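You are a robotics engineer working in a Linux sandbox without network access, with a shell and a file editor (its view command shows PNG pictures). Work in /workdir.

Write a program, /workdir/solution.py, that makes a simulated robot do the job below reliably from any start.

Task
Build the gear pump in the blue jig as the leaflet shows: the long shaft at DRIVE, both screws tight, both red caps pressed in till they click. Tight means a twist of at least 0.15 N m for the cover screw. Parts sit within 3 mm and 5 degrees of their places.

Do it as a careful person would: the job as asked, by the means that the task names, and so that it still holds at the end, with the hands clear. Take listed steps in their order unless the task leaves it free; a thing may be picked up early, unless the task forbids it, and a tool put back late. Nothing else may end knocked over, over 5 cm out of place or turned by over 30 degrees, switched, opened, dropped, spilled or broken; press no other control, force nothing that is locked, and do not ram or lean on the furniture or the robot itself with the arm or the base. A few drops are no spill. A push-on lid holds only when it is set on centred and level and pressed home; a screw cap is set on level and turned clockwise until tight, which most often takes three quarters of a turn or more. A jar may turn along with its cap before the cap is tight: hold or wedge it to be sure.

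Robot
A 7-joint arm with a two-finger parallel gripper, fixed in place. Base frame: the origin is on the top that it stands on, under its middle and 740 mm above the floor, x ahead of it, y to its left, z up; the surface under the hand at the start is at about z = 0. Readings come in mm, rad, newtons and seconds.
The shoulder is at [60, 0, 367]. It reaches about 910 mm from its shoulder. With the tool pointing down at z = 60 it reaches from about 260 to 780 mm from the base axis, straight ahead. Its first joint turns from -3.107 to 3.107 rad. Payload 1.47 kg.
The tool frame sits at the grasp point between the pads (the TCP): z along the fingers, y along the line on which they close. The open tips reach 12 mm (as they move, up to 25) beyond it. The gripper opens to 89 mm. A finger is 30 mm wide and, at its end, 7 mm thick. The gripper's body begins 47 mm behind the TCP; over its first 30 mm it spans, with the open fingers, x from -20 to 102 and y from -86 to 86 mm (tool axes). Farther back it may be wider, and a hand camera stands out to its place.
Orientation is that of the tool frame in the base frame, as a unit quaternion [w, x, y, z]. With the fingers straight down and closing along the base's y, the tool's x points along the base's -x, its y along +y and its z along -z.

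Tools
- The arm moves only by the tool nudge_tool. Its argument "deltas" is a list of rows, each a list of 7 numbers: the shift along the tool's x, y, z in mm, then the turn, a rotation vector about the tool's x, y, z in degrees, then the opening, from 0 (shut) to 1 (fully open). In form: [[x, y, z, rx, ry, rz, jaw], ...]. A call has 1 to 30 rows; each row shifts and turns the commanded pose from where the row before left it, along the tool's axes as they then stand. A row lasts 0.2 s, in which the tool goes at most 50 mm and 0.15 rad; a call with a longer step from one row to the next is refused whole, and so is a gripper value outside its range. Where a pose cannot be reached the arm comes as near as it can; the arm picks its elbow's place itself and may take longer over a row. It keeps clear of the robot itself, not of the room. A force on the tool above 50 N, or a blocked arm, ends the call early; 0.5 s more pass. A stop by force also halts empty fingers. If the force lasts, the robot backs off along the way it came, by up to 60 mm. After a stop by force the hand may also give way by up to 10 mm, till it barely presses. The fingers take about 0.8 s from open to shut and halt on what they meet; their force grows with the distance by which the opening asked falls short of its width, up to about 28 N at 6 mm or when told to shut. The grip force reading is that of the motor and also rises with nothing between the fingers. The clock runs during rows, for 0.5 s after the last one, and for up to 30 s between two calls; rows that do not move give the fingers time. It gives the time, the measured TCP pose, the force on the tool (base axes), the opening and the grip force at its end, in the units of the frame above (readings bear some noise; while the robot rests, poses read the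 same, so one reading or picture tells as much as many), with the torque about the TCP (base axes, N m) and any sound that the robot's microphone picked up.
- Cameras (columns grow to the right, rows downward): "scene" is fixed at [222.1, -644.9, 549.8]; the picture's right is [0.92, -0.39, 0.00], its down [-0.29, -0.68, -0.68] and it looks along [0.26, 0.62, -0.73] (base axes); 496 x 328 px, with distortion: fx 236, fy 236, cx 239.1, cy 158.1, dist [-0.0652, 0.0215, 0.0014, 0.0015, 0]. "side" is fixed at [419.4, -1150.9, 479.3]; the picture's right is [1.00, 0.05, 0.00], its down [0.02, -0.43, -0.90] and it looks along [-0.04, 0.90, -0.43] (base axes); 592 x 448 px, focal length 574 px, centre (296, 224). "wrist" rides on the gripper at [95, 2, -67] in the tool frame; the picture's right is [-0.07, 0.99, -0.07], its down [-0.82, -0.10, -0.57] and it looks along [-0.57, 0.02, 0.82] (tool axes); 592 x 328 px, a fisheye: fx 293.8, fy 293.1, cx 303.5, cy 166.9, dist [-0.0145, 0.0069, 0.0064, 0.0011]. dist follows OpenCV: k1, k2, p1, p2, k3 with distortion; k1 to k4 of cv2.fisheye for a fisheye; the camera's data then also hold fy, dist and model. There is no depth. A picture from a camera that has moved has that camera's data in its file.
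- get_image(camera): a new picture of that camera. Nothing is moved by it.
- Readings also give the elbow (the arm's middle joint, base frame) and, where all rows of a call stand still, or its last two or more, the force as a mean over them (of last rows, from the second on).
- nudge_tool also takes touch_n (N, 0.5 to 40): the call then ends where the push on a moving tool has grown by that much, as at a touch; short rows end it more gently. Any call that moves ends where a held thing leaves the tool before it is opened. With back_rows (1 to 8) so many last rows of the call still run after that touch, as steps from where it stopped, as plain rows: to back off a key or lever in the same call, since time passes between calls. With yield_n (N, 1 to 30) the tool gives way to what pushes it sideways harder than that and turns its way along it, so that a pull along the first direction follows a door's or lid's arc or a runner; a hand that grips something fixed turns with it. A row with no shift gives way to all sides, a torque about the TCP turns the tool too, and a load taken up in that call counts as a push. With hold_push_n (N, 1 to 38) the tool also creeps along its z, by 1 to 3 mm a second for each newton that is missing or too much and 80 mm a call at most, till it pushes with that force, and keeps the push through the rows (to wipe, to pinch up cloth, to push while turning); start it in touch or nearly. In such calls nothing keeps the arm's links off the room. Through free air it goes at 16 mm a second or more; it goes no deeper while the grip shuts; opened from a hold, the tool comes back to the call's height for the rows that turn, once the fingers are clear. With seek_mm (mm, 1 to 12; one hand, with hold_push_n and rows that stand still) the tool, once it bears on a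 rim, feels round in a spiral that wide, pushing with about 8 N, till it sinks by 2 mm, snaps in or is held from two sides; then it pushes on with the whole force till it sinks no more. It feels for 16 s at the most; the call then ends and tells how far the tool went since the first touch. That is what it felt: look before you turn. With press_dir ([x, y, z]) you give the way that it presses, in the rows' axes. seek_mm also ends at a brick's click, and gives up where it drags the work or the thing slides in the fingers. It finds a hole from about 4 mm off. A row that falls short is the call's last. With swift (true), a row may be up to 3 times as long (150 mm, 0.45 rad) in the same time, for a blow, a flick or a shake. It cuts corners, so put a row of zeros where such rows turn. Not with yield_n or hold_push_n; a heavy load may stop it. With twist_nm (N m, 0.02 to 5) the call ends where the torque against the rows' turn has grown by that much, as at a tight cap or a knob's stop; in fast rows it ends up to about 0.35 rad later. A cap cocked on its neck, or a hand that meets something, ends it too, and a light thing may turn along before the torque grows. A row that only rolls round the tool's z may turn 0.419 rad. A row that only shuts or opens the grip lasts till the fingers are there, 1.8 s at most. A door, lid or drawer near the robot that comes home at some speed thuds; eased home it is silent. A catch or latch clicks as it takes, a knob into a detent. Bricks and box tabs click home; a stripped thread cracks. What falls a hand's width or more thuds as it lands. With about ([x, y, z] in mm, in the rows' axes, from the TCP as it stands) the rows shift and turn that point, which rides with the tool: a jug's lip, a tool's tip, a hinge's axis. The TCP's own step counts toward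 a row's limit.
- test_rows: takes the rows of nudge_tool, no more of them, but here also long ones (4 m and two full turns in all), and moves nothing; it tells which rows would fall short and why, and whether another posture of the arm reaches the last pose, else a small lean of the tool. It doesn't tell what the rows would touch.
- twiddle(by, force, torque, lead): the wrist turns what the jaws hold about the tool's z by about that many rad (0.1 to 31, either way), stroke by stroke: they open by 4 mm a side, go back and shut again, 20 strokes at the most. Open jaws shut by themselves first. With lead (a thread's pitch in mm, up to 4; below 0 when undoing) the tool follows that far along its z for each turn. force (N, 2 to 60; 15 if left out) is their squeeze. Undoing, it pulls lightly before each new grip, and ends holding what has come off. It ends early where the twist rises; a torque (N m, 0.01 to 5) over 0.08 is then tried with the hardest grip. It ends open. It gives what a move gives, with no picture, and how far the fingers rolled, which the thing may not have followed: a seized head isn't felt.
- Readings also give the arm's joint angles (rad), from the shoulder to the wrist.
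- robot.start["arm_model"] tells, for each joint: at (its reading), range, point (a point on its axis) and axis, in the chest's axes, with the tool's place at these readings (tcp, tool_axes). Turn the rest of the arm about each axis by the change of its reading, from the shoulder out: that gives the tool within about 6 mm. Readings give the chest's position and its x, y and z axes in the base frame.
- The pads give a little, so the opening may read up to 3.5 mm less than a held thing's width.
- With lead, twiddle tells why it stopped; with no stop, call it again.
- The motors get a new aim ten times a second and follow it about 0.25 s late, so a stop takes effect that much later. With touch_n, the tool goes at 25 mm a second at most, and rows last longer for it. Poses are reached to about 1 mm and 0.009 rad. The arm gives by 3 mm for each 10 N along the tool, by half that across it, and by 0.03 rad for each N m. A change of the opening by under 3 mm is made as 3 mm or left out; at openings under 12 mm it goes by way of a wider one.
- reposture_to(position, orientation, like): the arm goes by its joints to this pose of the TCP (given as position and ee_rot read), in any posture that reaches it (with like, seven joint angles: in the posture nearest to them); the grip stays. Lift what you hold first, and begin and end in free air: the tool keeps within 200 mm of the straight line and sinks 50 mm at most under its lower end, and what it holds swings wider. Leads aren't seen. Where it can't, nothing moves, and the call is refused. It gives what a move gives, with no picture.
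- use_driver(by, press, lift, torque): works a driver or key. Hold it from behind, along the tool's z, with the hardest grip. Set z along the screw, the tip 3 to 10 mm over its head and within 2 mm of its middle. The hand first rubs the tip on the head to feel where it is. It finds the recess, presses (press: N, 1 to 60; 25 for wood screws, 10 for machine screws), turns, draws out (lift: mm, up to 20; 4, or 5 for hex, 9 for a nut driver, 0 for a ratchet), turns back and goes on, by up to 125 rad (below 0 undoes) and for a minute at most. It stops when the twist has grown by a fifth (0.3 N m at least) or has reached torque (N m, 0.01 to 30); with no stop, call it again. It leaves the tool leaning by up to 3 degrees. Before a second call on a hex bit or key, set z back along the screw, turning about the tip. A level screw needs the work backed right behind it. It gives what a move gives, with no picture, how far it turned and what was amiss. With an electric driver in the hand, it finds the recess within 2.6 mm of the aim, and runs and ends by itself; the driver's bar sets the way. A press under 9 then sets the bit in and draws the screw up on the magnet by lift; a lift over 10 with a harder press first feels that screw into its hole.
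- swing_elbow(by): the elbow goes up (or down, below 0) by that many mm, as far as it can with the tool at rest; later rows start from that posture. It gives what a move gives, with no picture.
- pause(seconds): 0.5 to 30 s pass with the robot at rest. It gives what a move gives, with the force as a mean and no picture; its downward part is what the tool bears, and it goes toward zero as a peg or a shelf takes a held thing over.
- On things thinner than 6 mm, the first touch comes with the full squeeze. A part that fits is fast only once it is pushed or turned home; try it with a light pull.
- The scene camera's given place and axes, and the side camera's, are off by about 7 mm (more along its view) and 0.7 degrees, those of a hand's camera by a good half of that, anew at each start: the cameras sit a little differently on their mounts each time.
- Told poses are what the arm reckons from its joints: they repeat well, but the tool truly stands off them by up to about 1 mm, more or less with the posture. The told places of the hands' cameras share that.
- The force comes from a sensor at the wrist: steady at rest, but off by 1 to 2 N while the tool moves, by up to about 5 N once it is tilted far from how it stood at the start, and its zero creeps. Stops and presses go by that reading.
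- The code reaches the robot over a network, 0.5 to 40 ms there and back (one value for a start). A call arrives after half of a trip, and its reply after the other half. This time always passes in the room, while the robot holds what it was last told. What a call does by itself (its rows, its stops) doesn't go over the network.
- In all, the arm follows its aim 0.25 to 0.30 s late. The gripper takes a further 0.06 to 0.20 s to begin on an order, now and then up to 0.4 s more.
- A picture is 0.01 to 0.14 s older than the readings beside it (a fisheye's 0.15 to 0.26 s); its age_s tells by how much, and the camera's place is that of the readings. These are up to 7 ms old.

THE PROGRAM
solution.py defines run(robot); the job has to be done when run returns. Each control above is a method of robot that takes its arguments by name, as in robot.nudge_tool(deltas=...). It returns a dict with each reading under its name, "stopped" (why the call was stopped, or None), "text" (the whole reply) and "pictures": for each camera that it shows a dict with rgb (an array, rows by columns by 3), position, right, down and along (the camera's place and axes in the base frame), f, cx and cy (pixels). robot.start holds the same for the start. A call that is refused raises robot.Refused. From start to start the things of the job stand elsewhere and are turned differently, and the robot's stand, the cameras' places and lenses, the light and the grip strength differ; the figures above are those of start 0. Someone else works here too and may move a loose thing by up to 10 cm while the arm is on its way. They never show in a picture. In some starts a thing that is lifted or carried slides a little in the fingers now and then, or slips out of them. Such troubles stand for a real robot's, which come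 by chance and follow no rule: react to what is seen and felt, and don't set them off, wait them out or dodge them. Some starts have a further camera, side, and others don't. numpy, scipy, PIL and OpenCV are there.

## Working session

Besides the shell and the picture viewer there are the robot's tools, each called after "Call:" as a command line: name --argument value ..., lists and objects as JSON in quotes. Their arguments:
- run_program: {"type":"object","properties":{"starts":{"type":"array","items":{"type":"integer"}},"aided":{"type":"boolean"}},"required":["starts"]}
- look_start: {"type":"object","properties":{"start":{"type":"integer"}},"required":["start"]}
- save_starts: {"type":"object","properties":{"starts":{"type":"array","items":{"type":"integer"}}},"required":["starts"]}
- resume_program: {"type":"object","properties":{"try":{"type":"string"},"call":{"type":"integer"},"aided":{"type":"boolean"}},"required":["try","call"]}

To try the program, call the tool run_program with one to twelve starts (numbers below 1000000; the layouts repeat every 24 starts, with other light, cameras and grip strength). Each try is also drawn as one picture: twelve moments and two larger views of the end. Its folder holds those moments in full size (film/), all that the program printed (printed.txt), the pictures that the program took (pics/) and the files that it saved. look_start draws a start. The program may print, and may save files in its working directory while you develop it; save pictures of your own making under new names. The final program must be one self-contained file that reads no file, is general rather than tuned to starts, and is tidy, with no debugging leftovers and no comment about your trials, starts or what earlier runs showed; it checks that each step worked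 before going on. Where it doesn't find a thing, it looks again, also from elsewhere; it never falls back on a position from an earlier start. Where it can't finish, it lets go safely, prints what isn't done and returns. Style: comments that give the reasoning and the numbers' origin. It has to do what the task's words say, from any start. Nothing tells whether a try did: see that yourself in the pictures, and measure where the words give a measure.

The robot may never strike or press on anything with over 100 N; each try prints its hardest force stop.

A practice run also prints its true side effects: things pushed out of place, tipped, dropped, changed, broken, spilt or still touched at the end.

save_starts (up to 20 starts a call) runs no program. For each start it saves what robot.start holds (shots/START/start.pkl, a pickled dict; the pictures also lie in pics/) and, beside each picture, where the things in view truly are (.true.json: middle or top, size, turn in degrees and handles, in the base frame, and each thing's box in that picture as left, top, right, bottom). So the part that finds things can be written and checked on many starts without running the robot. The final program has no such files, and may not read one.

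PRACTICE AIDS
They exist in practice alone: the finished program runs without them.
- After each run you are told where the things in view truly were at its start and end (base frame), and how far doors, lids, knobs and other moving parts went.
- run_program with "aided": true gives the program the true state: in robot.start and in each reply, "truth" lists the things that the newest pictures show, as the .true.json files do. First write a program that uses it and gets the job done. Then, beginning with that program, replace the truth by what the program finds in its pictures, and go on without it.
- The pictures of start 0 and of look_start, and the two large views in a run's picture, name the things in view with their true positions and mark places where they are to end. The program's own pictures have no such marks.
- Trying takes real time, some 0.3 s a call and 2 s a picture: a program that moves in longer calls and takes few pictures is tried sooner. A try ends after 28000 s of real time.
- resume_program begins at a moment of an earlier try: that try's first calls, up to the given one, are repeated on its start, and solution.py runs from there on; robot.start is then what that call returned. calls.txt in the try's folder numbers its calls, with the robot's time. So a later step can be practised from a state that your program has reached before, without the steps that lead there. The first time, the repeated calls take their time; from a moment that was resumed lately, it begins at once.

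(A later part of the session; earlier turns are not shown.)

Call:
run_program --starts '[71,72,73,74,75,76,77,78,79,80]'

```text
start 71: the program ran to its end; ended at 2054 s after 1405 calls; force stops 0; side effects: none; picture: runs/051_start71/film.png
truly, at the start (base frame, mm): pump end plate middle [401.0, -167.0, 3.0], turned 169.0 degrees; pump housing middle [240.0, -203.0, 3.0], turned 161.0 degrees; drive gear middle [323.0, -493.0, 28.0], turned 175.0 degrees; idler gear middle [430.0, -547.0, 15.0], turned 83.0 degrees; pump cover middle [276.0, -401.0, 3.0], turned 171.0 degrees; bearing bush middle [332.0, -331.0, 1.0], turned -159.0 degrees; pump dowel middle [464.0, -385.0, 19.0], turned -43.0 degrees; bearing bush middle [560.0, -273.0, 1.0], turned 100.0 degrees; pump dowel middle [497.0, -415.0, 19.0], turned -43.0 degrees; cover screw middle [517.0, -570.0, -1.0], turned -142.0 degrees; cover screw middle [479.0, -612.0, -1.0], turned -58.0 degrees; port cap middle [499.0, -235.0, 2.0], turned -37.0 degrees; port cap middle [510.0, -350.0, 2.0], turned -79.0 degrees; leaflet middle [555.0, -45.0, 127.0], turned -49.0 degrees; yellow hex key middle [640.0, -417.0, 56.0], turned -43.0 degrees
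truly, at the end (base frame, mm): pump end plate middle [361.0, -263.0, 13.0], turned 137.0 degrees; pump housing middle [361.0, -263.0, 31.0], turned 137.0 degrees; drive gear middle [352.0, -254.0, 44.0], turned -148.0 degrees; idler gear middle [370.0, -271.0, 31.0], turned -28.0 degrees; pump cover middle [361.0, -262.0, 49.0], turned -43.0 degrees; bearing bush middle [352.0, -254.0, 15.0], turned -158.0 degrees; pump dowel middle [326.0, -252.0, 29.0], turned -43.0 degrees; bearing bush middle [370.0, -271.0, 15.0], turned 90.0 degrees; pump dowel middle [396.0, -273.0, 29.0], turned -43.0 degrees; cover screw middle [374.0, -297.0, 40.0], turned -176.0 degrees; cover screw middle [348.0, -228.0, 40.0], turned 44.0 degrees; port cap middle [349.0, -275.0, 58.0], turned -133.0 degrees; port cap middle [372.0, -249.0, 59.0], turned -11.0 degrees; leaflet middle [555.0, -45.0, 127.0], turned -49.0 degrees; yellow hex key middle [639.0, -417.0, 56.0], turned -43.0 degrees
[135] bush: the part slipped out of the fingers
[402] idler gear: it does not seem to be where it was
[488] idler gear: the part slipped out of the fingers
[552] idler gear: it does not seem to be where it was
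[921] tightening the screws: the key has slid in the fingers and is taken anew
[1105] tightening the screws: the key has slid in the fingers and is taken anew
[1403] The pump is built.

start 72: the program ran to its end; ended at 1324 s after 877 calls; force stops 0; side effects: none; picture: runs/051_start72/film.png
truly, at the start (base frame, mm): pump end plate middle [342.0, -153.0, 9.0], turned 149.0 degrees; pump housing middle [196.0, -393.0, 9.0], turned -89.0 degrees; drive gear middle [283.0, -495.0, 34.0], turned 156.0 degrees; idler gear middle [419.0, -570.0, 27.0], turned -46.0 degrees; pump cover middle [159.0, -193.0, 9.0], turned -30.0 degrees; bearing bush middle [317.0, -226.0, 7.0], turned 28.0 degrees; pump dowel middle [435.0, -456.0, 25.0], turned -46.0 degrees; bearing bush middle [330.0, -565.0, 7.0], turned -9.0 degrees; pump dowel middle [466.0, -488.0, 25.0], turned -46.0 degrees; cover screw middle [445.0, -400.0, 5.0], turned -140.0 degrees; cover screw middle [480.0, -621.0, 5.0], turned 113.0 degrees; port cap middle [425.0, -273.0, 8.0], turned 129.0 degrees; port cap middle [525.0, -420.0, 18.0], turned -46.0 degrees; leaflet middle [598.0, -152.0, 132.0], turned -40.0 degrees; yellow hex key middle [608.0, -500.0, 62.0], turned -46.0 degrees
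truly, at the end (base frame, mm): pump end plate middle [340.0, -328.0, 19.0], turned 133.0 degrees; pump housing middle [340.0, -328.0, 37.0], turned -47.0 degrees; drive gear middle [331.0, -319.0, 50.0], turned -160.0 degrees; idler gear middle [348.0, -337.0, 37.0], turned -23.0 degrees; pump cover middle [339.0, -328.0, 55.0], turned -47.0 degrees; bearing bush middle [331.0, -319.0, 21.0], turned 61.0 degrees; pump dowel middle [305.0, -315.0, 35.0], turned -72.0 degrees; bearing bush middle [348.0, -337.0, 21.0], turned 0.0 degrees; pump dowel middle [374.0, -341.0, 35.0], turned -48.0 degrees; cover screw middle [351.0, -363.0, 46.0], turned -128.0 degrees; cover screw middle [329.0, -293.0, 46.0], turned 100.0 degrees; port cap middle [327.0, -340.0, 64.0], turned -137.0 degrees; port cap middle [352.0, -316.0, 64.0], turned -26.0 degrees; leaflet middle [598.0, -152.0, 132.0], turned -40.0 degrees; yellow hex key middle [609.0, -500.0, 62.0], turned -47.0 degrees
[306] housing: the part slipped out of the fingers
[875] The pump is built.

start 73: the program ran to its end; ended at 1664 s after 1113 calls; force stops 0; side effects: none; picture: runs/051_start73/film.png
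truly, at the start (base frame, mm): pump end plate middle [433.0, -114.0, 1.0], turned 156.0 degrees; pump housing middle [525.0, 79.0, 1.0], turned -176.0 degrees; drive gear middle [541.0, -123.0, 26.0], turned -73.0 degrees; idler gear middle [756.0, -62.0, 7.0], turned -44.0 degrees; pump cover middle [367.0, 58.0, 1.0], turned 82.0 degrees; bearing bush middle [343.0, -97.0, -1.0], turned 104.0 degrees; pump dowel middle [628.0, -18.0, 17.0], turned 0.0 degrees; bearing bush middle [344.0, -51.0, -1.0], turned 93.0 degrees; pump dowel middle [672.0, -18.0, 17.0], turned 0.0 degrees; cover screw middle [721.0, 118.0, -3.0], turned -98.0 degrees; cover screw middle [827.0, -106.0, -3.0], turned 22.0 degrees; port cap middle [609.0, 31.0, 0.0], turned -22.0 degrees; port cap middle [650.0, 25.0, 0.0], turned -131.0 degrees
truly, at the end (base frame, mm): pump end plate middle [469.0, 2.0, 11.0], turned 180.0 degrees; pump housing middle [468.0, 2.0, 29.0], turned 180.0 degrees; drive gear middle [456.0, 2.0, 42.0], turned 43.0 degrees; idler gear middle [481.0, 2.0, 29.0], turned 11.0 degrees; pump cover middle [468.0, 3.0, 47.0], turned 0.0 degrees; bearing bush middle [481.0, 2.0, 13.0], turned 123.0 degrees; pump dowel middle [435.0, -14.0, 28.0], turned 1.0 degrees; bearing bush middle [456.0, 2.0, 13.0], turned 102.0 degrees; pump dowel middle [502.0, 18.0, 28.0], turned -1.0 degrees; cover screw middle [502.0, -14.0, 38.0], turned -84.0 degrees; cover screw middle [436.0, 18.0, 38.0], turned 123.0 degrees; port cap middle [468.0, -15.0, 56.0], turned -79.0 degrees; port cap middle [468.0, 20.0, 57.0], turned 30.0 degrees; leaflet middle [583.0, 289.0, 125.0], turned 3.0 degrees; yellow hex key middle [778.0, 76.0, 54.0], turned 0.0 degrees
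[315] housing: the part slipped out of the fingers
[379] drive gear: the arm did not get to its pose ()
[407] drive gear: it does not seem to be where it was
[530] cover: it does not seem to be where it was
[1111] The pump is built.

start 74: the program ran to its end; ended at 2492 s after 1717 calls; force stops 0; side effects: none; picture: runs/051_start74/film.png
truly, at the start (base frame, mm): pump end plate middle [179.0, -274.0, 1.0], turned -44.0 degrees; pump housing middle [222.0, -380.0, 1.0], turned -122.0 degrees; drive gear middle [323.0, -632.0, 3.0], turned -35.0 degrees; idler gear middle [383.0, -471.0, 13.0], turned -42.0 degrees; pump cover middle [276.0, -118.0, 1.0], turned 50.0 degrees; bearing bush middle [367.0, -228.0, -1.0], turned 25.0 degrees; pump dowel middle [423.0, -450.0, 17.0], turned -43.0 degrees; bearing bush middle [147.0, -132.0, -1.0], turned 16.0 degrees; pump dowel middle [455.0, -479.0, 17.0], turned -43.0 degrees; cover screw middle [487.0, -509.0, 20.0], turned -43.0 degrees; cover screw middle [520.0, -539.0, 20.0], turned -43.0 degrees; port cap middle [495.0, -296.0, 0.0], turned -121.0 degrees; port cap middle [524.0, -468.0, 0.0], turned -59.0 degrees
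truly, at the end (base frame, mm): pump end plate middle [319.0, -327.0, 11.0], turned -43.0 degrees; pump housing middle [319.0, -327.0, 29.0], turned -43.0 degrees; drive gear middle [310.0, -318.0, 42.0], turned 133.0 degrees; idler gear middle [328.0, -335.0, 29.0], turned -21.0 degrees; pump cover middle [318.0, -327.0, 47.0], turned -43.0 degrees; bearing bush middle [310.0, -318.0, 13.0], turned 12.0 degrees; pump dowel middle [284.0, -316.0, 27.0], turned -50.0 degrees; bearing bush middle [328.0, -336.0, 13.0], turned 18.0 degrees; pump dowel middle [354.0, -338.0, 27.0], turned -40.0 degrees; cover screw middle [332.0, -361.0, 38.0], turned -43.0 degrees; cover screw middle [306.0, -293.0, 41.0], turned 59.0 degrees; port cap middle [495.0, -296.0, 0.0], turned -121.0 degrees; port cap middle [524.0, -468.0, 0.0], turned -59.0 degrees; leaflet middle [556.0, -122.0, 125.0], turned -44.0 degrees
[395] drive gear: it does not seem to be where it was
[495] cover: it does not seem to be where it was
[766] tightening the screws: the key has slid in the fingers and is taken anew
[932] tightening the screws: the key has slid in the fingers and is taken anew
[1033] tightening the screws: the key has slid in the fingers and is taken anew
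[1034] tightening the screws: the part slipped out of the fingers
[1091] tightening the screws: it does not seem to be where it was
[1387] tightening the screws: it hangs 42.4 mm above its seat
[1715] Stopped: no hex key was found. Not done: screw, cap, cap.

start 75: the program ran to its end; ended at 3401 s after 2129 calls; force stops 0; side effects: pressed on pump bay panel with the arm or base; picture: runs/051_start75/film.png
truly, at the start (base frame, mm): pump end plate middle [770.0, 164.0, 0.0], turned 12.0 degrees; pump housing middle [692.0, 30.0, 0.0], turned -21.0 degrees; drive gear middle [487.0, 340.0, 25.0], turned -41.0 degrees; idler gear middle [432.0, 382.0, 12.0], turned -170.0 degrees; pump cover middle [755.0, 355.0, 0.0], turned 167.0 degrees; bearing bush middle [603.0, 99.0, -2.0], turned -138.0 degrees; pump dowel middle [400.0, 225.0, 16.0], turned 178.0 degrees; bearing bush middle [579.0, 277.0, -2.0], turned -130.0 degrees; pump dowel middle [356.0, 226.0, 16.0], turned 178.0 degrees; cover screw middle [411.0, 39.0, -4.0], turned 163.0 degrees; cover screw middle [253.0, 79.0, -4.0], turned -75.0 degrees; port cap middle [367.0, 28.0, -1.0], turned -89.0 degrees; port cap middle [295.0, 179.0, -1.0], turned 145.0 degrees; yellow hex key middle [246.0, 135.0, 53.0], turned 178.0 degrees
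truly, at the end (base frame, mm): pump end plate middle [558.0, 199.0, 10.0], turned -2.0 degrees; pump housing middle [557.0, 200.0, 28.0], turned -2.0 degrees; drive gear middle [570.0, 199.0, 41.0], turned -63.0 degrees; idler gear middle [545.0, 200.0, 28.0], turned 146.0 degrees; pump cover middle [558.0, 200.0, 46.0], turned 178.0 degrees; bearing bush middle [545.0, 200.0, 12.0], turned -120.0 degrees; pump dowel middle [591.0, 214.0, 26.0], turned 167.0 degrees; bearing bush middle [570.0, 199.0, 12.0], turned -138.0 degrees; pump dowel middle [524.0, 185.0, 26.0], turned 166.0 degrees; cover screw middle [525.0, 217.0, 37.0], turned 49.0 degrees; cover screw middle [590.0, 182.0, 37.0], turned 109.0 degrees; port cap middle [557.0, 182.0, 55.0], turned -5.0 degrees; port cap middle [222.0, 331.0, 1.0], turned 117.0 degrees; yellow hex key middle [245.0, 134.0, 53.0], turned -172.0 degrees
[468] screw: the part slipped out of the fingers
[648] tightening the screws: the key has slid in the fingers and is taken anew
[1068] cap: it was moved again and again without coming to lie well
[1214] cap: it was moved again and again without coming to lie well
[1367] cap: the arm did not get to its pose ()
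[1529] cap: it was moved again and again without coming to lie well
[1637] cap: it does not seem to be where it was
[1909] cap: it was moved again and again without coming to lie well
[1929] cap: the part slipped out of the fingers
[2130] elf.approach(tool, move.opening, lift, aside)
  File "solution.py", line 2025, in approach
    above = self.hover(aside @ tool, opening, 25)
  File "solution.py", line 2004, in hover
    arm.travel(room, above, 0 if self.part else opening, like=arm.posture_for(room, tool, Arm.LIFT))
  File "solution.py", line 717, in travel
    self.move(*[across[-1]] * bool(short), goal)
  File "solution.py", line 586, in move
    return self.run(rows, **options)
  File "solution.py", line 561, in run
    self.take(self.robot.nudge_tool(deltas=rows[first:first + 30], **options))
  File "solution.py", line 2691, in call
    if _S['t']>_S.get('cap',3400): raise RuntimeError('time cap')
RuntimeError: time cap

start 76: the program ran to its end; ended at 1633 s after 1036 calls; force stops 0; side effects: none; picture: runs/051_start76/film.png
truly, at the start (base frame, mm): pump end plate middle [214.0, -289.0, 2.0], turned 145.0 degrees; pump housing middle [397.0, -269.0, 2.0], turned 124.0 degrees; drive gear middle [398.0, -421.0, 6.0], turned 133.0 degrees; idler gear middle [431.0, -536.0, 14.0], turned 67.0 degrees; pump cover middle [230.0, -447.0, 2.0], turned -7.0 degrees; bearing bush middle [233.0, -154.0, 0.0], turned 87.0 degrees; pump dowel middle [441.0, -469.0, 18.0], turned -49.0 degrees; bearing bush middle [339.0, -414.0, 0.0], turned 32.0 degrees; pump dowel middle [470.0, -502.0, 18.0], turned -49.0 degrees; cover screw middle [542.0, -520.0, -2.0], turned 8.0 degrees; cover screw middle [549.0, -650.0, -2.0], turned -176.0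 degrees; port cap middle [501.0, -264.0, 1.0], turned 65.0 degrees; port cap middle [586.0, -423.0, 1.0], turned -61.0 degrees; leaflet middle [621.0, -176.0, 126.0], turned -52.0 degrees; yellow hex key middle [612.0, -520.0, 55.0], turned -49.0 degrees
truly, at the end (base frame, mm): pump end plate middle [351.0, -336.0, 12.0], turned 131.0 degrees; pump housing middle [351.0, -336.0, 30.0], turned 131.0 degrees; drive gear middle [343.0, -327.0, 43.0], turned 90.0 degrees; idler gear middle [359.0, -345.0, 30.0], turned 83.0 degrees; pump cover middle [351.0, -336.0, 48.0], turned -49.0 degrees; bearing bush middle [359.0, -346.0, 14.0], turned 77.0 degrees; pump dowel middle [317.0, -322.0, 28.0], turned -49.0 degrees; bearing bush middle [343.0, -327.0, 14.0], turned 122.0 degrees; pump dowel middle [384.0, -351.0, 28.0], turned -50.0 degrees; cover screw middle [342.0, -301.0, 39.0], turned 50.0 degrees; cover screw middle [360.0, -372.0, 39.0], turned 173.0 degrees; port cap middle [337.0, -347.0, 57.0], turned -133.0 degrees; port cap middle [364.0, -324.0, 57.0], turned 41.0 degrees; leaflet middle [621.0, -176.0, 126.0], turned -52.0 degrees; yellow hex key middle [612.0, -520.0, 55.0], turned -49.0 degrees
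[384] drive gear: it does not seem to be where it was
[560] screw: the part slipped out of the fingers
[1034] The pump is built.

start 77: the program ran to its end; ended at 1686 s after 1096 calls; force stops 0; side effects: none; picture: runs/051_start77/film.png
truly, at the start (base frame, mm): pump end plate middle [348.0, -131.0, 4.0], turned -112.0 degrees; pump housing middle [137.0, -200.0, 4.0], turned 35.0 degrees; drive gear middle [260.0, -497.0, 29.0], turned 168.0 degrees; idler gear middle [301.0, -539.0, 16.0], turned 49.0 degrees; pump cover middle [202.0, -374.0, 4.0], turned -146.0 degrees; bearing bush middle [345.0, -262.0, 2.0], turned 178.0 degrees; pump dowel middle [378.0, -406.0, 20.0], turned -46.0 degrees; bearing bush middle [262.0, -96.0, 2.0], turned -85.0 degrees; pump dowel middle [409.0, -438.0, 20.0], turned -46.0 degrees; cover screw middle [411.0, -539.0, 0.0], turned -33.0 degrees; cover screw middle [349.0, -597.0, 0.0], turned -125.0 degrees; port cap middle [455.0, -316.0, 3.0], turned 58.0 degrees; port cap middle [410.0, -375.0, 3.0], turned -70.0 degrees
truly, at the end (base frame, mm): pump end plate middle [283.0, -277.0, 14.0], turned -46.0 degrees; pump housing middle [282.0, -277.0, 32.0], turned 134.0 degrees; drive gear middle [274.0, -268.0, 45.0], turned -141.0 degrees; idler gear middle [291.0, -286.0, 32.0], turned 139.0 degrees; pump cover middle [282.0, -277.0, 50.0], turned -46.0 degrees; bearing bush middle [274.0, -268.0, 16.0], turned 80.0 degrees; pump dowel middle [248.0, -264.0, 30.0], turned -46.0 degrees; bearing bush middle [291.0, -286.0, 16.0], turned -177.0 degrees; pump dowel middle [317.0, -290.0, 30.0], turned -36.0 degrees; cover screw middle [294.0, -312.0, 41.0], turned -153.0 degrees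; cover screw middle [271.0, -242.0, 41.0], turned -29.0 degrees; port cap middle [269.0, -289.0, 59.0], turned -129.0 degrees; port cap middle [295.0, -265.0, 59.0], turned 167.0 degrees; leaflet middle [452.0, 14.0, 128.0], turned -46.0 degrees; yellow hex key middle [552.0, -449.0, 57.0], turned -46.0 degrees
[396] idler gear: the part slipped out of the fingers
[738] tightening the screws: the key has slid in the fingers and is taken anew
[842] tightening the screws: the key has slid in the fingers and is taken anew
[1094] The pump is built.

start 78: the program ran to its end; ended at 1362 s after 880 calls; force stops 0; side effects: none; picture: runs/051_start78/film.png
truly, at the start (base frame, mm): pump end plate middle [206.0, -340.0, 1.0], turned 127.0 degrees; pump housing middle [159.0, -208.0, 1.0], turned -36.0 degrees; drive gear middle [361.0, -460.0, 26.0], turned -164.0 degrees; idler gear middle [393.0, -576.0, 6.0], turned 130.0 degrees; pump cover middle [317.0, -127.0, 1.0], turned 167.0 degrees; bearing bush middle [343.0, -412.0, -1.0], turned 46.0 degrees; pump dowel middle [453.0, -424.0, 17.0], turned -44.0 degrees; bearing bush middle [235.0, -245.0, -1.0], turned 49.0 degrees; pump dowel middle [485.0, -454.0, 17.0], turned -44.0 degrees; cover screw middle [517.0, -485.0, 20.0], turned -44.0 degrees; cover screw middle [506.0, -603.0, -3.0], turned 126.0 degrees; port cap middle [540.0, -270.0, 0.0], turned 62.0 degrees; port cap middle [591.0, -323.0, 0.0], turned 67.0 degrees; leaflet middle [510.0, -43.0, 125.0], turned -43.0 degrees
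truly, at the end (base frame, mm): pump end plate middle [353.0, -299.0, 11.0], turned 136.0 degrees; pump housing middle [353.0, -299.0, 29.0], turned -45.0 degrees; drive gear middle [344.0, -291.0, 42.0], turned -121.0 degrees; idler gear middle [362.0, -308.0, 29.0], turned 53.0 degrees; pump cover middle [353.0, -300.0, 47.0], turned -44.0 degrees; bearing bush middle [361.0, -308.0, 13.0], turned 53.0 degrees; pump dowel middle [318.0, -288.0, 27.0], turned -44.0 degrees; bearing bush middle [344.0, -291.0, 13.0], turned 55.0 degrees; pump dowel middle [388.0, -311.0, 27.0], turned -45.0 degrees; cover screw middle [365.0, -334.0, 38.0], turned -103.0 degrees; cover screw middle [340.0, -265.0, 38.0], turned 99.0 degrees; port cap middle [341.0, -312.0, 56.0], turned -136.0 degrees; port cap middle [365.0, -287.0, 56.0], turned -28.0 degrees; leaflet middle [510.0, -43.0, 125.0], turned -43.0 degrees; yellow hex key middle [628.0, -460.0, 54.0], turned -44.0 degrees
[367] idler gear: it does not seem to be where it was
[878] The pump is built.

start 79: the program ran to its end; ended at 2086 s after 1324 calls; force stops 0; side effects: none; picture: runs/051_start79/film.png
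truly, at the start (base frame, mm): pump end plate middle [537.0, 114.0, 8.0], turned 124.0 degrees; pump housing middle [609.0, -126.0, 8.0], turned 158.0 degrees; drive gear middle [708.0, -207.0, 32.0], turned -144.0 degrees; idler gear middle [867.0, -117.0, 19.0], turned -109.0 degrees; pump cover middle [356.0, -16.0, 7.0], turned 4.0 degrees; bearing bush middle [513.0, -137.0, 6.0], turned 104.0 degrees; pump dowel middle [712.0, -21.0, 24.0], turned 2.0 degrees; bearing bush middle [641.0, 12.0, 6.0], turned -163.0 degrees; pump dowel middle [756.0, -19.0, 24.0], turned 2.0 degrees; cover screw middle [790.0, 32.0, 4.0], turned -40.0 degrees; cover screw middle [859.0, 29.0, 4.0], turned -76.0 degrees; port cap middle [659.0, -41.0, 7.0], turned 98.0 degrees; port cap middle [745.0, 70.0, 17.0], turned 2.0 degrees; leaflet middle [529.0, 329.0, 131.0], turned -2.0 degrees; yellow hex key middle [860.0, 79.0, 61.0], turned 2.0 degrees
truly, at the end (base frame, mm): pump end plate middle [552.0, -7.0, 18.0], turned -179.0 degrees; pump housing middle [552.0, -6.0, 36.0], turned -179.0 degrees; drive gear middle [539.0, -7.0, 48.0], turned -99.0 degrees; idler gear middle [564.0, -6.0, 35.0], turned -61.0 degrees; pump cover middle [552.0, -7.0, 53.0], turned 1.0 degrees; bearing bush middle [540.0, -7.0, 20.0], turned 121.0 degrees; pump dowel middle [519.0, -23.0, 34.0], turned 0.0 degrees; bearing bush middle [565.0, -6.0, 20.0], turned -171.0 degrees; pump dowel middle [585.0, 10.0, 34.0], turned 3.0 degrees; cover screw middle [586.0, -22.0, 45.0], turned -137.0 degrees; cover screw middle [519.0, 9.0, 45.0], turned 54.0 degrees; port cap middle [552.0, -24.0, 63.0], turned -82.0 degrees; port cap middle [551.0, 11.0, 63.0], turned 80.0 degrees; leaflet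 middle [529.0, 329.0, 131.0], turned -2.0 degrees; yellow hex key middle [860.0, 80.0, 61.0], turned 2.0 degrees
[665] tightening the screws: the key has slid in the fingers and is taken anew
[987] tightening the screws: the key has slid in the fingers and is taken anew
[1079] tightening the screws: the key has slid in the fingers and is taken anew
[1322] The pump is built.

start 80: the program ran to its end; ended at 2738 s after 1885 calls; force stops 0; side effects: op plug1 on the floor; picture: runs/051_start80/film.png
truly, at the start (base frame, mm): pump end plate middle [222.0, -197.0, -1.0], turned -44.0 degrees; pump housing middle [276.0, -376.0, -1.0], turned 88.0 degrees; drive gear middle [304.0, -505.0, 24.0], turned 34.0 degrees; idler gear middle [439.0, -597.0, 11.0], turned 116.0 degrees; pump cover middle [311.0, -122.0, -1.0], turned -60.0 degrees; bearing bush middle [105.0, -250.0, -3.0], turned 117.0 degrees; pump dowel middle [436.0, -401.0, 15.0], turned -47.0 degrees; bearing bush middle [328.0, 29.0, -3.0], turned -42.0 degrees; pump dowel middle [466.0, -433.0, 15.0], turned -47.0 degrees; cover screw middle [352.0, -578.0, -5.0], turned -154.0 degrees; cover screw middle [507.0, -597.0, -5.0], turned 131.0 degrees; port cap middle [458.0, -319.0, -2.0], turned 118.0 degrees; port cap middle [506.0, -381.0, -2.0], turned 118.0 degrees
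truly, at the end (base frame, mm): pump end plate middle [343.0, -271.0, 9.0], turned -47.0 degrees; pump housing middle [342.0, -270.0, 27.0], turned 133.0 degrees; drive gear middle [334.0, -261.0, 40.0], turned 57.0 degrees; idler gear middle [350.0, -280.0, 27.0], turned 156.0 degrees; pump cover middle [342.0, -270.0, 45.0], turned -47.0 degrees; bearing bush middle [334.0, -261.0, 11.0], turned 162.0 degrees; pump dowel middle [308.0, -257.0, 26.0], turned -56.0 degrees; bearing bush middle [351.0, -280.0, 11.0], turned 53.0 degrees; pump dowel middle [376.0, -284.0, 26.0], turned -38.0 degrees; cover screw middle [353.0, -306.0, 36.0], turned -119.0 degrees; cover screw middle [332.0, -236.0, 36.0], turned 89.0 degrees; port cap middle [355.0, -258.0, 54.0], turned 163.0 degrees; port cap middle [-1100.0, -583.0, -742.0], turned 103.0 degrees; yellow hex key middle [609.0, -448.0, 52.0], turned -48.0 degrees; leaflet middle [622.0, -125.0, 123.0], turned -65.0 degrees
[207] bush: the part slipped out of the fingers
[483] idler gear: it hangs 17.5 mm above its seat
[546] cover: the part slipped out of the fingers
[749] tightening the screws: the key has slid in the fingers and is taken anew
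[837] tightening the screws: the key has slid in the fingers and is taken anew
[943] tightening the screws: the key has slid in the fingers and is taken anew
[1221] tightening the screws: the key has slid in the fingers and is taken anew
[1480] cap: it has keeled over between the fingers
[1536] cap: it has keeled over between the fingers
[1580] cap: it has keeled over between the fingers
[1883] Stopped: no cap was found. Not done: cap.
```

```bash
cd /workdir && for r in runs/046_start* runs/051_start*; do echo -n "${r:5:3}_${r:14}: "; grep -E "FELT|STOWED" $r/log.txt | sed -E 's/^ *([0-9]+).*FELT \[.* (-?[0-9.]+) *\]/\1:\2/; s/.*STOWED.*/S/' | tr '\n' ' '; echo; done
```

```text
046_60: 
046_62: 660:0.2 842:0.1 S 
046_63: 735:-2.7 790:-6. 839:-15.7 S 927:-5.9 S 
046_64: 
046_65: 863:-0.8 1009:-3.3 S 1076:-0.3 1172:-2.6 1255:-2.7 1282:-2.2 S 
046_66: 843:-4.4 920:-6.8 958:-7. 977:-10. S 1040:-4.9 S 
046_67: 647:0.1 S 
046_68: 776:-5.4 S 
046_69: 1010:0.3 S 
046_70: 684:-4.6 744:-24.9 S 876:-3.7 899:-6.6 S 
051_71: 800:0. 851:-5.7 921:-8.3 S 985:0.2 1031:-2.9 1074:-6.7 1105:-11.9 S 1166:0.1 1215:-4.4 S 
051_72: 600:-3.4 657:-5.8 S 
051_73: 833:-2.5 873:-6.1 917:-6.2 S 
051_74: 651:-5.2 719:-6.1 766:-13.4 S 830:-2.7 886:-7.2 932:-13.6 S 1033:-23.3 
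051_75: 648:-12.6 S 726:-4.5 814:-4.7 S 
051_76: 759:-0.1 848:-0.1 S 
051_77: 738:-9. S 842:-8.1 S S 
051_78: S 
051_79: 616:0.5 665:-2.3 S 732:0.2 765:-1.5 845:-1.2 894:-2.5 947:-2.1 987:-3.5 1010:-3.6 S 1060:-2.2 1079:-3.3 S 1138:-0.1 1162:-2. S 
051_80: 725:-4. 749:-14.1 772:-14. S 837:-13.1 S 943:-23.6 964:-23.4 S 1047:0.1 1132:-6.9 1165:-6.6 1221:-9.7 S 1281:-0.1 1304:-7.3 S 
```

```bash
cd /workdir && W=170 ./lg 051_start77 690 740 | sed 's/tighten_screws\///; s/T [-0-9. ]* w/w/;s/drive\/tighten\///' | grep -v "^[0-9 .]*turn " | cut -c1-105 | head -44
```

```text
 690 1007.3 set_down/swing [33.6 -16.8 183.4] F [0.1 0.6 -0.6] w 17.6 
 691 1009.5 set_down/feel [33.7 -16.8 169.3] F [0.1 1. 0.4] w 17.6 stopped in row 8: the force on the too
 692 1012.2 TURN 60 yaw -60 depth 4.8 twist 0.01 F [0.4 1. 4.3] tip [0.1 -0.6] head [33.1 -15.6 62.7] 
 693 1015.0 TURN 60 yaw -120 depth 5.1 twist 0.02 F [-0.1 0.1 4.4] tip [0. -0.6] head [33.1 -15.6 62.5] 
 694 1017.8 TURN 60 yaw -180 depth 4.9 twist 0.02 F [0.6 -0.6 3.2] tip [0. -0.6] head [33. -15.7 62.3] 
 695 1020.5 TURN 60 yaw -240 depth 4.8 twist 0.01 F [0.3 0.7 3.9] tip [0.1 -0.6] head [33. -15.7 62.1] 
 696 1021.7 lift_off [31.7 -14.3 173.2] F [0.3 0.5 -1.] w 17.6 
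 697 1022.8 lift_off/rise [31.6 -14.2 183.1] F [0.2 0.4 -0.7] w 17.6 
 698 1029.4 set_down/swing [33.6 -17. 182.2] F [0.1 0.4 -0.8] w 17.6 
 699 1030.3 set_down/swing [33.4 -17.1 182.6] F [0.2 0.6 -0.8] w 17.6 
 700 1031.3 set_down/settle [34.3 -16.9 182.7] F [0.3 0.5 -0.6] w 17.6 
 701 1032.2 set_down/settle [34.2 -16.1 182.3] F [0.2 0.3 -0.7] w 17.6 
 702 1034.4 set_down/feel [32.6 -16.9 168.2] F [0.1 0.7 0.] w 17.6 stopped in row 8: the force on the too
 703 1037.2 TURN 60 yaw -60 depth 5.0 twist 0.01 F [0.5 0.8 4.] tip [0.1 -0.6] head [33. -15.6 61.9] 
 704 1039.9 TURN 60 yaw -120 depth 5.2 twist 0.01 F [-0.6 0.1 4.3] tip [0.1 -0.6] head [32.9 -15.6 61.7] 
 705 1042.7 TURN 60 yaw -180 depth 5.2 twist 0.02 F [0.6 0.8 3.5] tip [0.1 -0.6] head [32.9 -15.6 61.5] 
 706 1045.5 TURN 60 yaw -240 depth 4.9 twist 0.01 F [0.6 -0.6 3.1] tip [0.1 -0.6] head [32.9 -15.6 61.3] 
 707 1046.6 lift_off [29.7 -13.5 172.5] F [0.1 0.4 0.4] w 17.6 
 708 1047.8 lift_off/rise [30.2 -13.3 181.1] F [-0.2 0.5 -0.8] w 17.6 
 709 1054.3 set_down/swing [32.7 -17.4 181.6] F [-0.2 0.5 -0.6] w 17.6 
 710 1055.5 set_down/swing [33.6 -17. 181.9] F [0. 0.3 -1.] w 17.6 
 711 1057.2 set_down/feel [34. -17.2 172.2] F [-0.2 0.9 0.6] w 17.6 stopped in row 6: the force on the to
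 712 1060.0 TURN 60 yaw -60 depth 2.5 twist 0.00 F [2.8 -1.1 0.5] tip [0.1 -0.6] head [32.9 -15.6 61.1] 
 713 1062.7 TURN 60 yaw -120 depth 2.7 twist 0.01 F [0. 0.3 -0.6] tip [0.1 -0.6] head [32.9 -15.6 60.8] 
 714 1065.5 TURN 60 yaw -180 depth 4.9 twist 0.01 F [1.9 -1. 2.] tip [0.1 -0.6] head [32.8 -15.6 60.6] 
 715 1068.2 TURN 60 yaw -240 depth 4.8 twist -0.00 F [0.7 -1.2 3.1] tip [0.1 -0.6] head [32.8 -15.6 60.4]
 716 1069.4 lift_off [32.3 -13.2 173.] F [0.2 0.5 -0.6] w 17.6 
 717 1070.5 lift_off/rise [31.9 -13.4 180.5] F [0.1 0.5 -0.9] w 17.6 
 718 1077.1 set_down/swing [33.2 -17. 181.2] F [0.5 0.1 -0.7] w 17.9 
 719 1078.2 set_down/swing [33.6 -16.8 181.1] F [0.4 0.3 -0.3] w 17.9 
 720 1079.2 set_down/feel [34.1 -17. 181.1] F [0.2 0.2 0.2] w 17.9 stopped in row 2: the force on the too
 721 1082.0 TURN 60 yaw -60 depth -8.6 twist -0.01 F [1.6 1.5 2.6] tip [0.1 -0.7] head [32.9 -15.5 60.4] 
 722 1083.1 lift_off [31.7 -16.8 185.6] F [0.2 0.3 -1.1] w 17.9 
 723 1084.1 lift_off/rise [31.4 -16.9 190.] F [0.1 0.4 -0.8] w 17.9 
 724 1085.0 search/feel_tip [32.1 -16.7 204.2] F [0.1 0.2 -1.1] w 17.9 
 725 1087.6 search/feel_tip/swing [31.1 -15.5 203.7] F [0.1 0.2 -0.6] w 17.9 
 726 1088.7 search/feel_tip [31.5 0.6 204.1] F [-0.1 0.4 -0.8] w 17.9 
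 727 1091.9 search/feel_tip/feel [33. 0.5 172.3] F [-0.1 0.4 0.3] w 17.9 stopped in row 13: the force on 
 728 1093.4 search/feel_tip [61.4 0.9 180.6] F [-0.1 0.5 -0.8] w 17.9 
 729 1095.0 search/feel_tip/feel [61.7 1.1 168.1] F [-0.1 0.3 -0.6] w 17.9 
 730 1096.3 search/feel_tip [62.1 0.3 169.] F [0. 0.1 -0.5] w 17.9 
 731 1097.7 search/feel_tip [58.8 0.9 168.7] F [0.2 0.3 -0.7] w 17.9 
 732 1099.0 search/feel_tip [57.9 0.7 168.5] F [-0.1 0.2 -0.5] w 17.9 
 733 1100.4 search/feel_tip [54.8 0.1 169.4] F [0.1 0.4 -0.8] w 17.9 
```

```bash
cd /workdir && W=150 ./ev 051_start75 860 1420 | grep -E "cap|MOVE" | sed -E 's/RECOGNISE [0-9]+ views [0-9]+s/R/; s/^ *([0-9]+) [0-9.]+/\1/' | cut -c1-135 | head -48
```

```text
921 R cap [261.8 29.3 -2.] T90 ev4.3
921 MOVE cap 2s seat=None pick h56 l14 place h86 l14 w20.0 open30.0 short-0.0 [8. 10. 22.] [90. 139.4 -2.]
945 R cap [79. 138.1 -2.] T90 ev4.6
945 MOVE cap 2s seat=None pick h-3 l27 place h2 l-63 w16.0 open26.0 short0.1 [5.3 0. 22.3] [-10. 140. -10.]
969 R cap [-9.2 140.3 0.] T180 ev5.3
969 MOVE cap 2s seat=None pick h6 l26 place h6 l-34 w16.0 open26.0 short-0.0 [2.6 -0. 32.4] [88.7 140.3 6.9]
995 R cap [184.3 178.1 -2.] T90 ev4.6
995 MOVE cap 3s seat=None pick h93 l27 place h-73 l-63 w16.0 open26.0 short0.1 [5.3 0. 22.3] [80. 140. -10.]
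1023 R cap [79.2 133.5 -2.] T90 ev4.5; cap [81.8 208.5 -2.] T90 ev3.4
1023 MOVE cap 2s seat=None pick h90 l27 place h2 l-63 w16.0 open26.0 short0.1 [5.3 0. 22.3] [-10. 140. -10.]
1048 R cap [-9.1 140.3 0.] T180 ev5.2
1048 MOVE cap 3s seat=None pick h5 l-61 place h-174 l-1 w16.0 open26.0 short-0.0 [-17.2 0. 22.9] [78.7 130.3 6.9]
1068 PRINT cap: it was moved again and again without coming to lie well
1076 R cap [77.3 128.6 -2.] T90 ev4.0
1076 MOVE cap 4s seat=None pick h4 l-55 place h2 l35 w16.0 open26.0 short-0.0 [-11.4 0. 20.1] [-10. 140. -10.]
1102 R cap [-6.7 141.1 0.] T180 ev5.3
1102 MOVE cap 2s seat=None pick h11 l33 place h17 l-27 w16.0 open26.0 short0.3 [9.3 0. 30.] [78.3 132.5 6.9]
1126 R cap [68.7 130.4 -2.] T90 ev4.2
1126 MOVE cap 4s seat=None pick h6 l1 place h-159 l1 w16.0 open26.0 short-0.0 [-6. 0. 19.1] [-10.7 143.7 -2.]
1148 R cap [81.5 209.1 -2.] T90 ev3.0
1148 MOVE none 0s
1163 R cap [114.6 204.9 -2.] T90 ev3.1
1172 R cap [114.7 205.3 -2.] T90 ev3.4
1172 MOVE none 0s
1190 R cap [163.3 201.4 -2.] T90 ev3.2
1199 R cap [-20.3 142.7 -2.] T90 ev4.5
1199 MOVE cap 3s seat=None pick h21 l27 place h-28 l-63 w16.0 open26.0 short0.1 [5.3 0. 22.3] [340. -120. -10.]
1214 PRINT cap: it was moved again and again without coming to lie well
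1223 R cap [338.6 -120.1 0.] T180 ev5.4
1223 MOVE cap 2s seat=None pick h-159 l-61 place h-164 l-4 w16.0 open26.0 short0.1 [-17.2 -0. 25.9] [18.7 120.3 6.9]
1249 R cap [15.2 128.6 -2.] T90 ev4.4
1249 MOVE cap 1s seat=None pick h9 l-55 place h122 l35 w16.0 open26.0 short-0.0 [-11.4 0. 20.1] [340. -120. -10.]
1275 R cap [162.4 200.9 -2.] T90 ev3.5
1275 MOVE none 0s
1296 R cap [229.4 216.2 -2.] T90 ev4.6
1296 MOVE cap 1s seat=None pick h128 l15 place h173 l15 w16.0 open26.0 short-0.0 [0.2 0. 21.5] [19.9 118.8 -2.]
1323 R cap [8.4 117.9 -2.] T90 ev4.5
1323 MOVE cap 4s seat=None pick h-6 l27 place h-28 l-63 w16.0 open26.0 short0.1 [5.3 0. 22.3] [340. -120. -10.]
1349 R cap [339.8 -123.9 0.] T0 ev2.8; cap LOST
1365 R cap LOST
1365 R cap LOST
1365 R cap LOST
1365 R cap LOST
1365 R cap LOST
1365 R cap LOST
1365 R cap LOST
1365 MOVE cap 0s seat=(0, 17.4, 44) pick h119 l-0 place h56 l0 w16.0 open26.0 short1.8 [-0. -0. 13.] [-0.2 17.9 45.3]
1367 PRINT cap: the arm did not get to its pose ()
```

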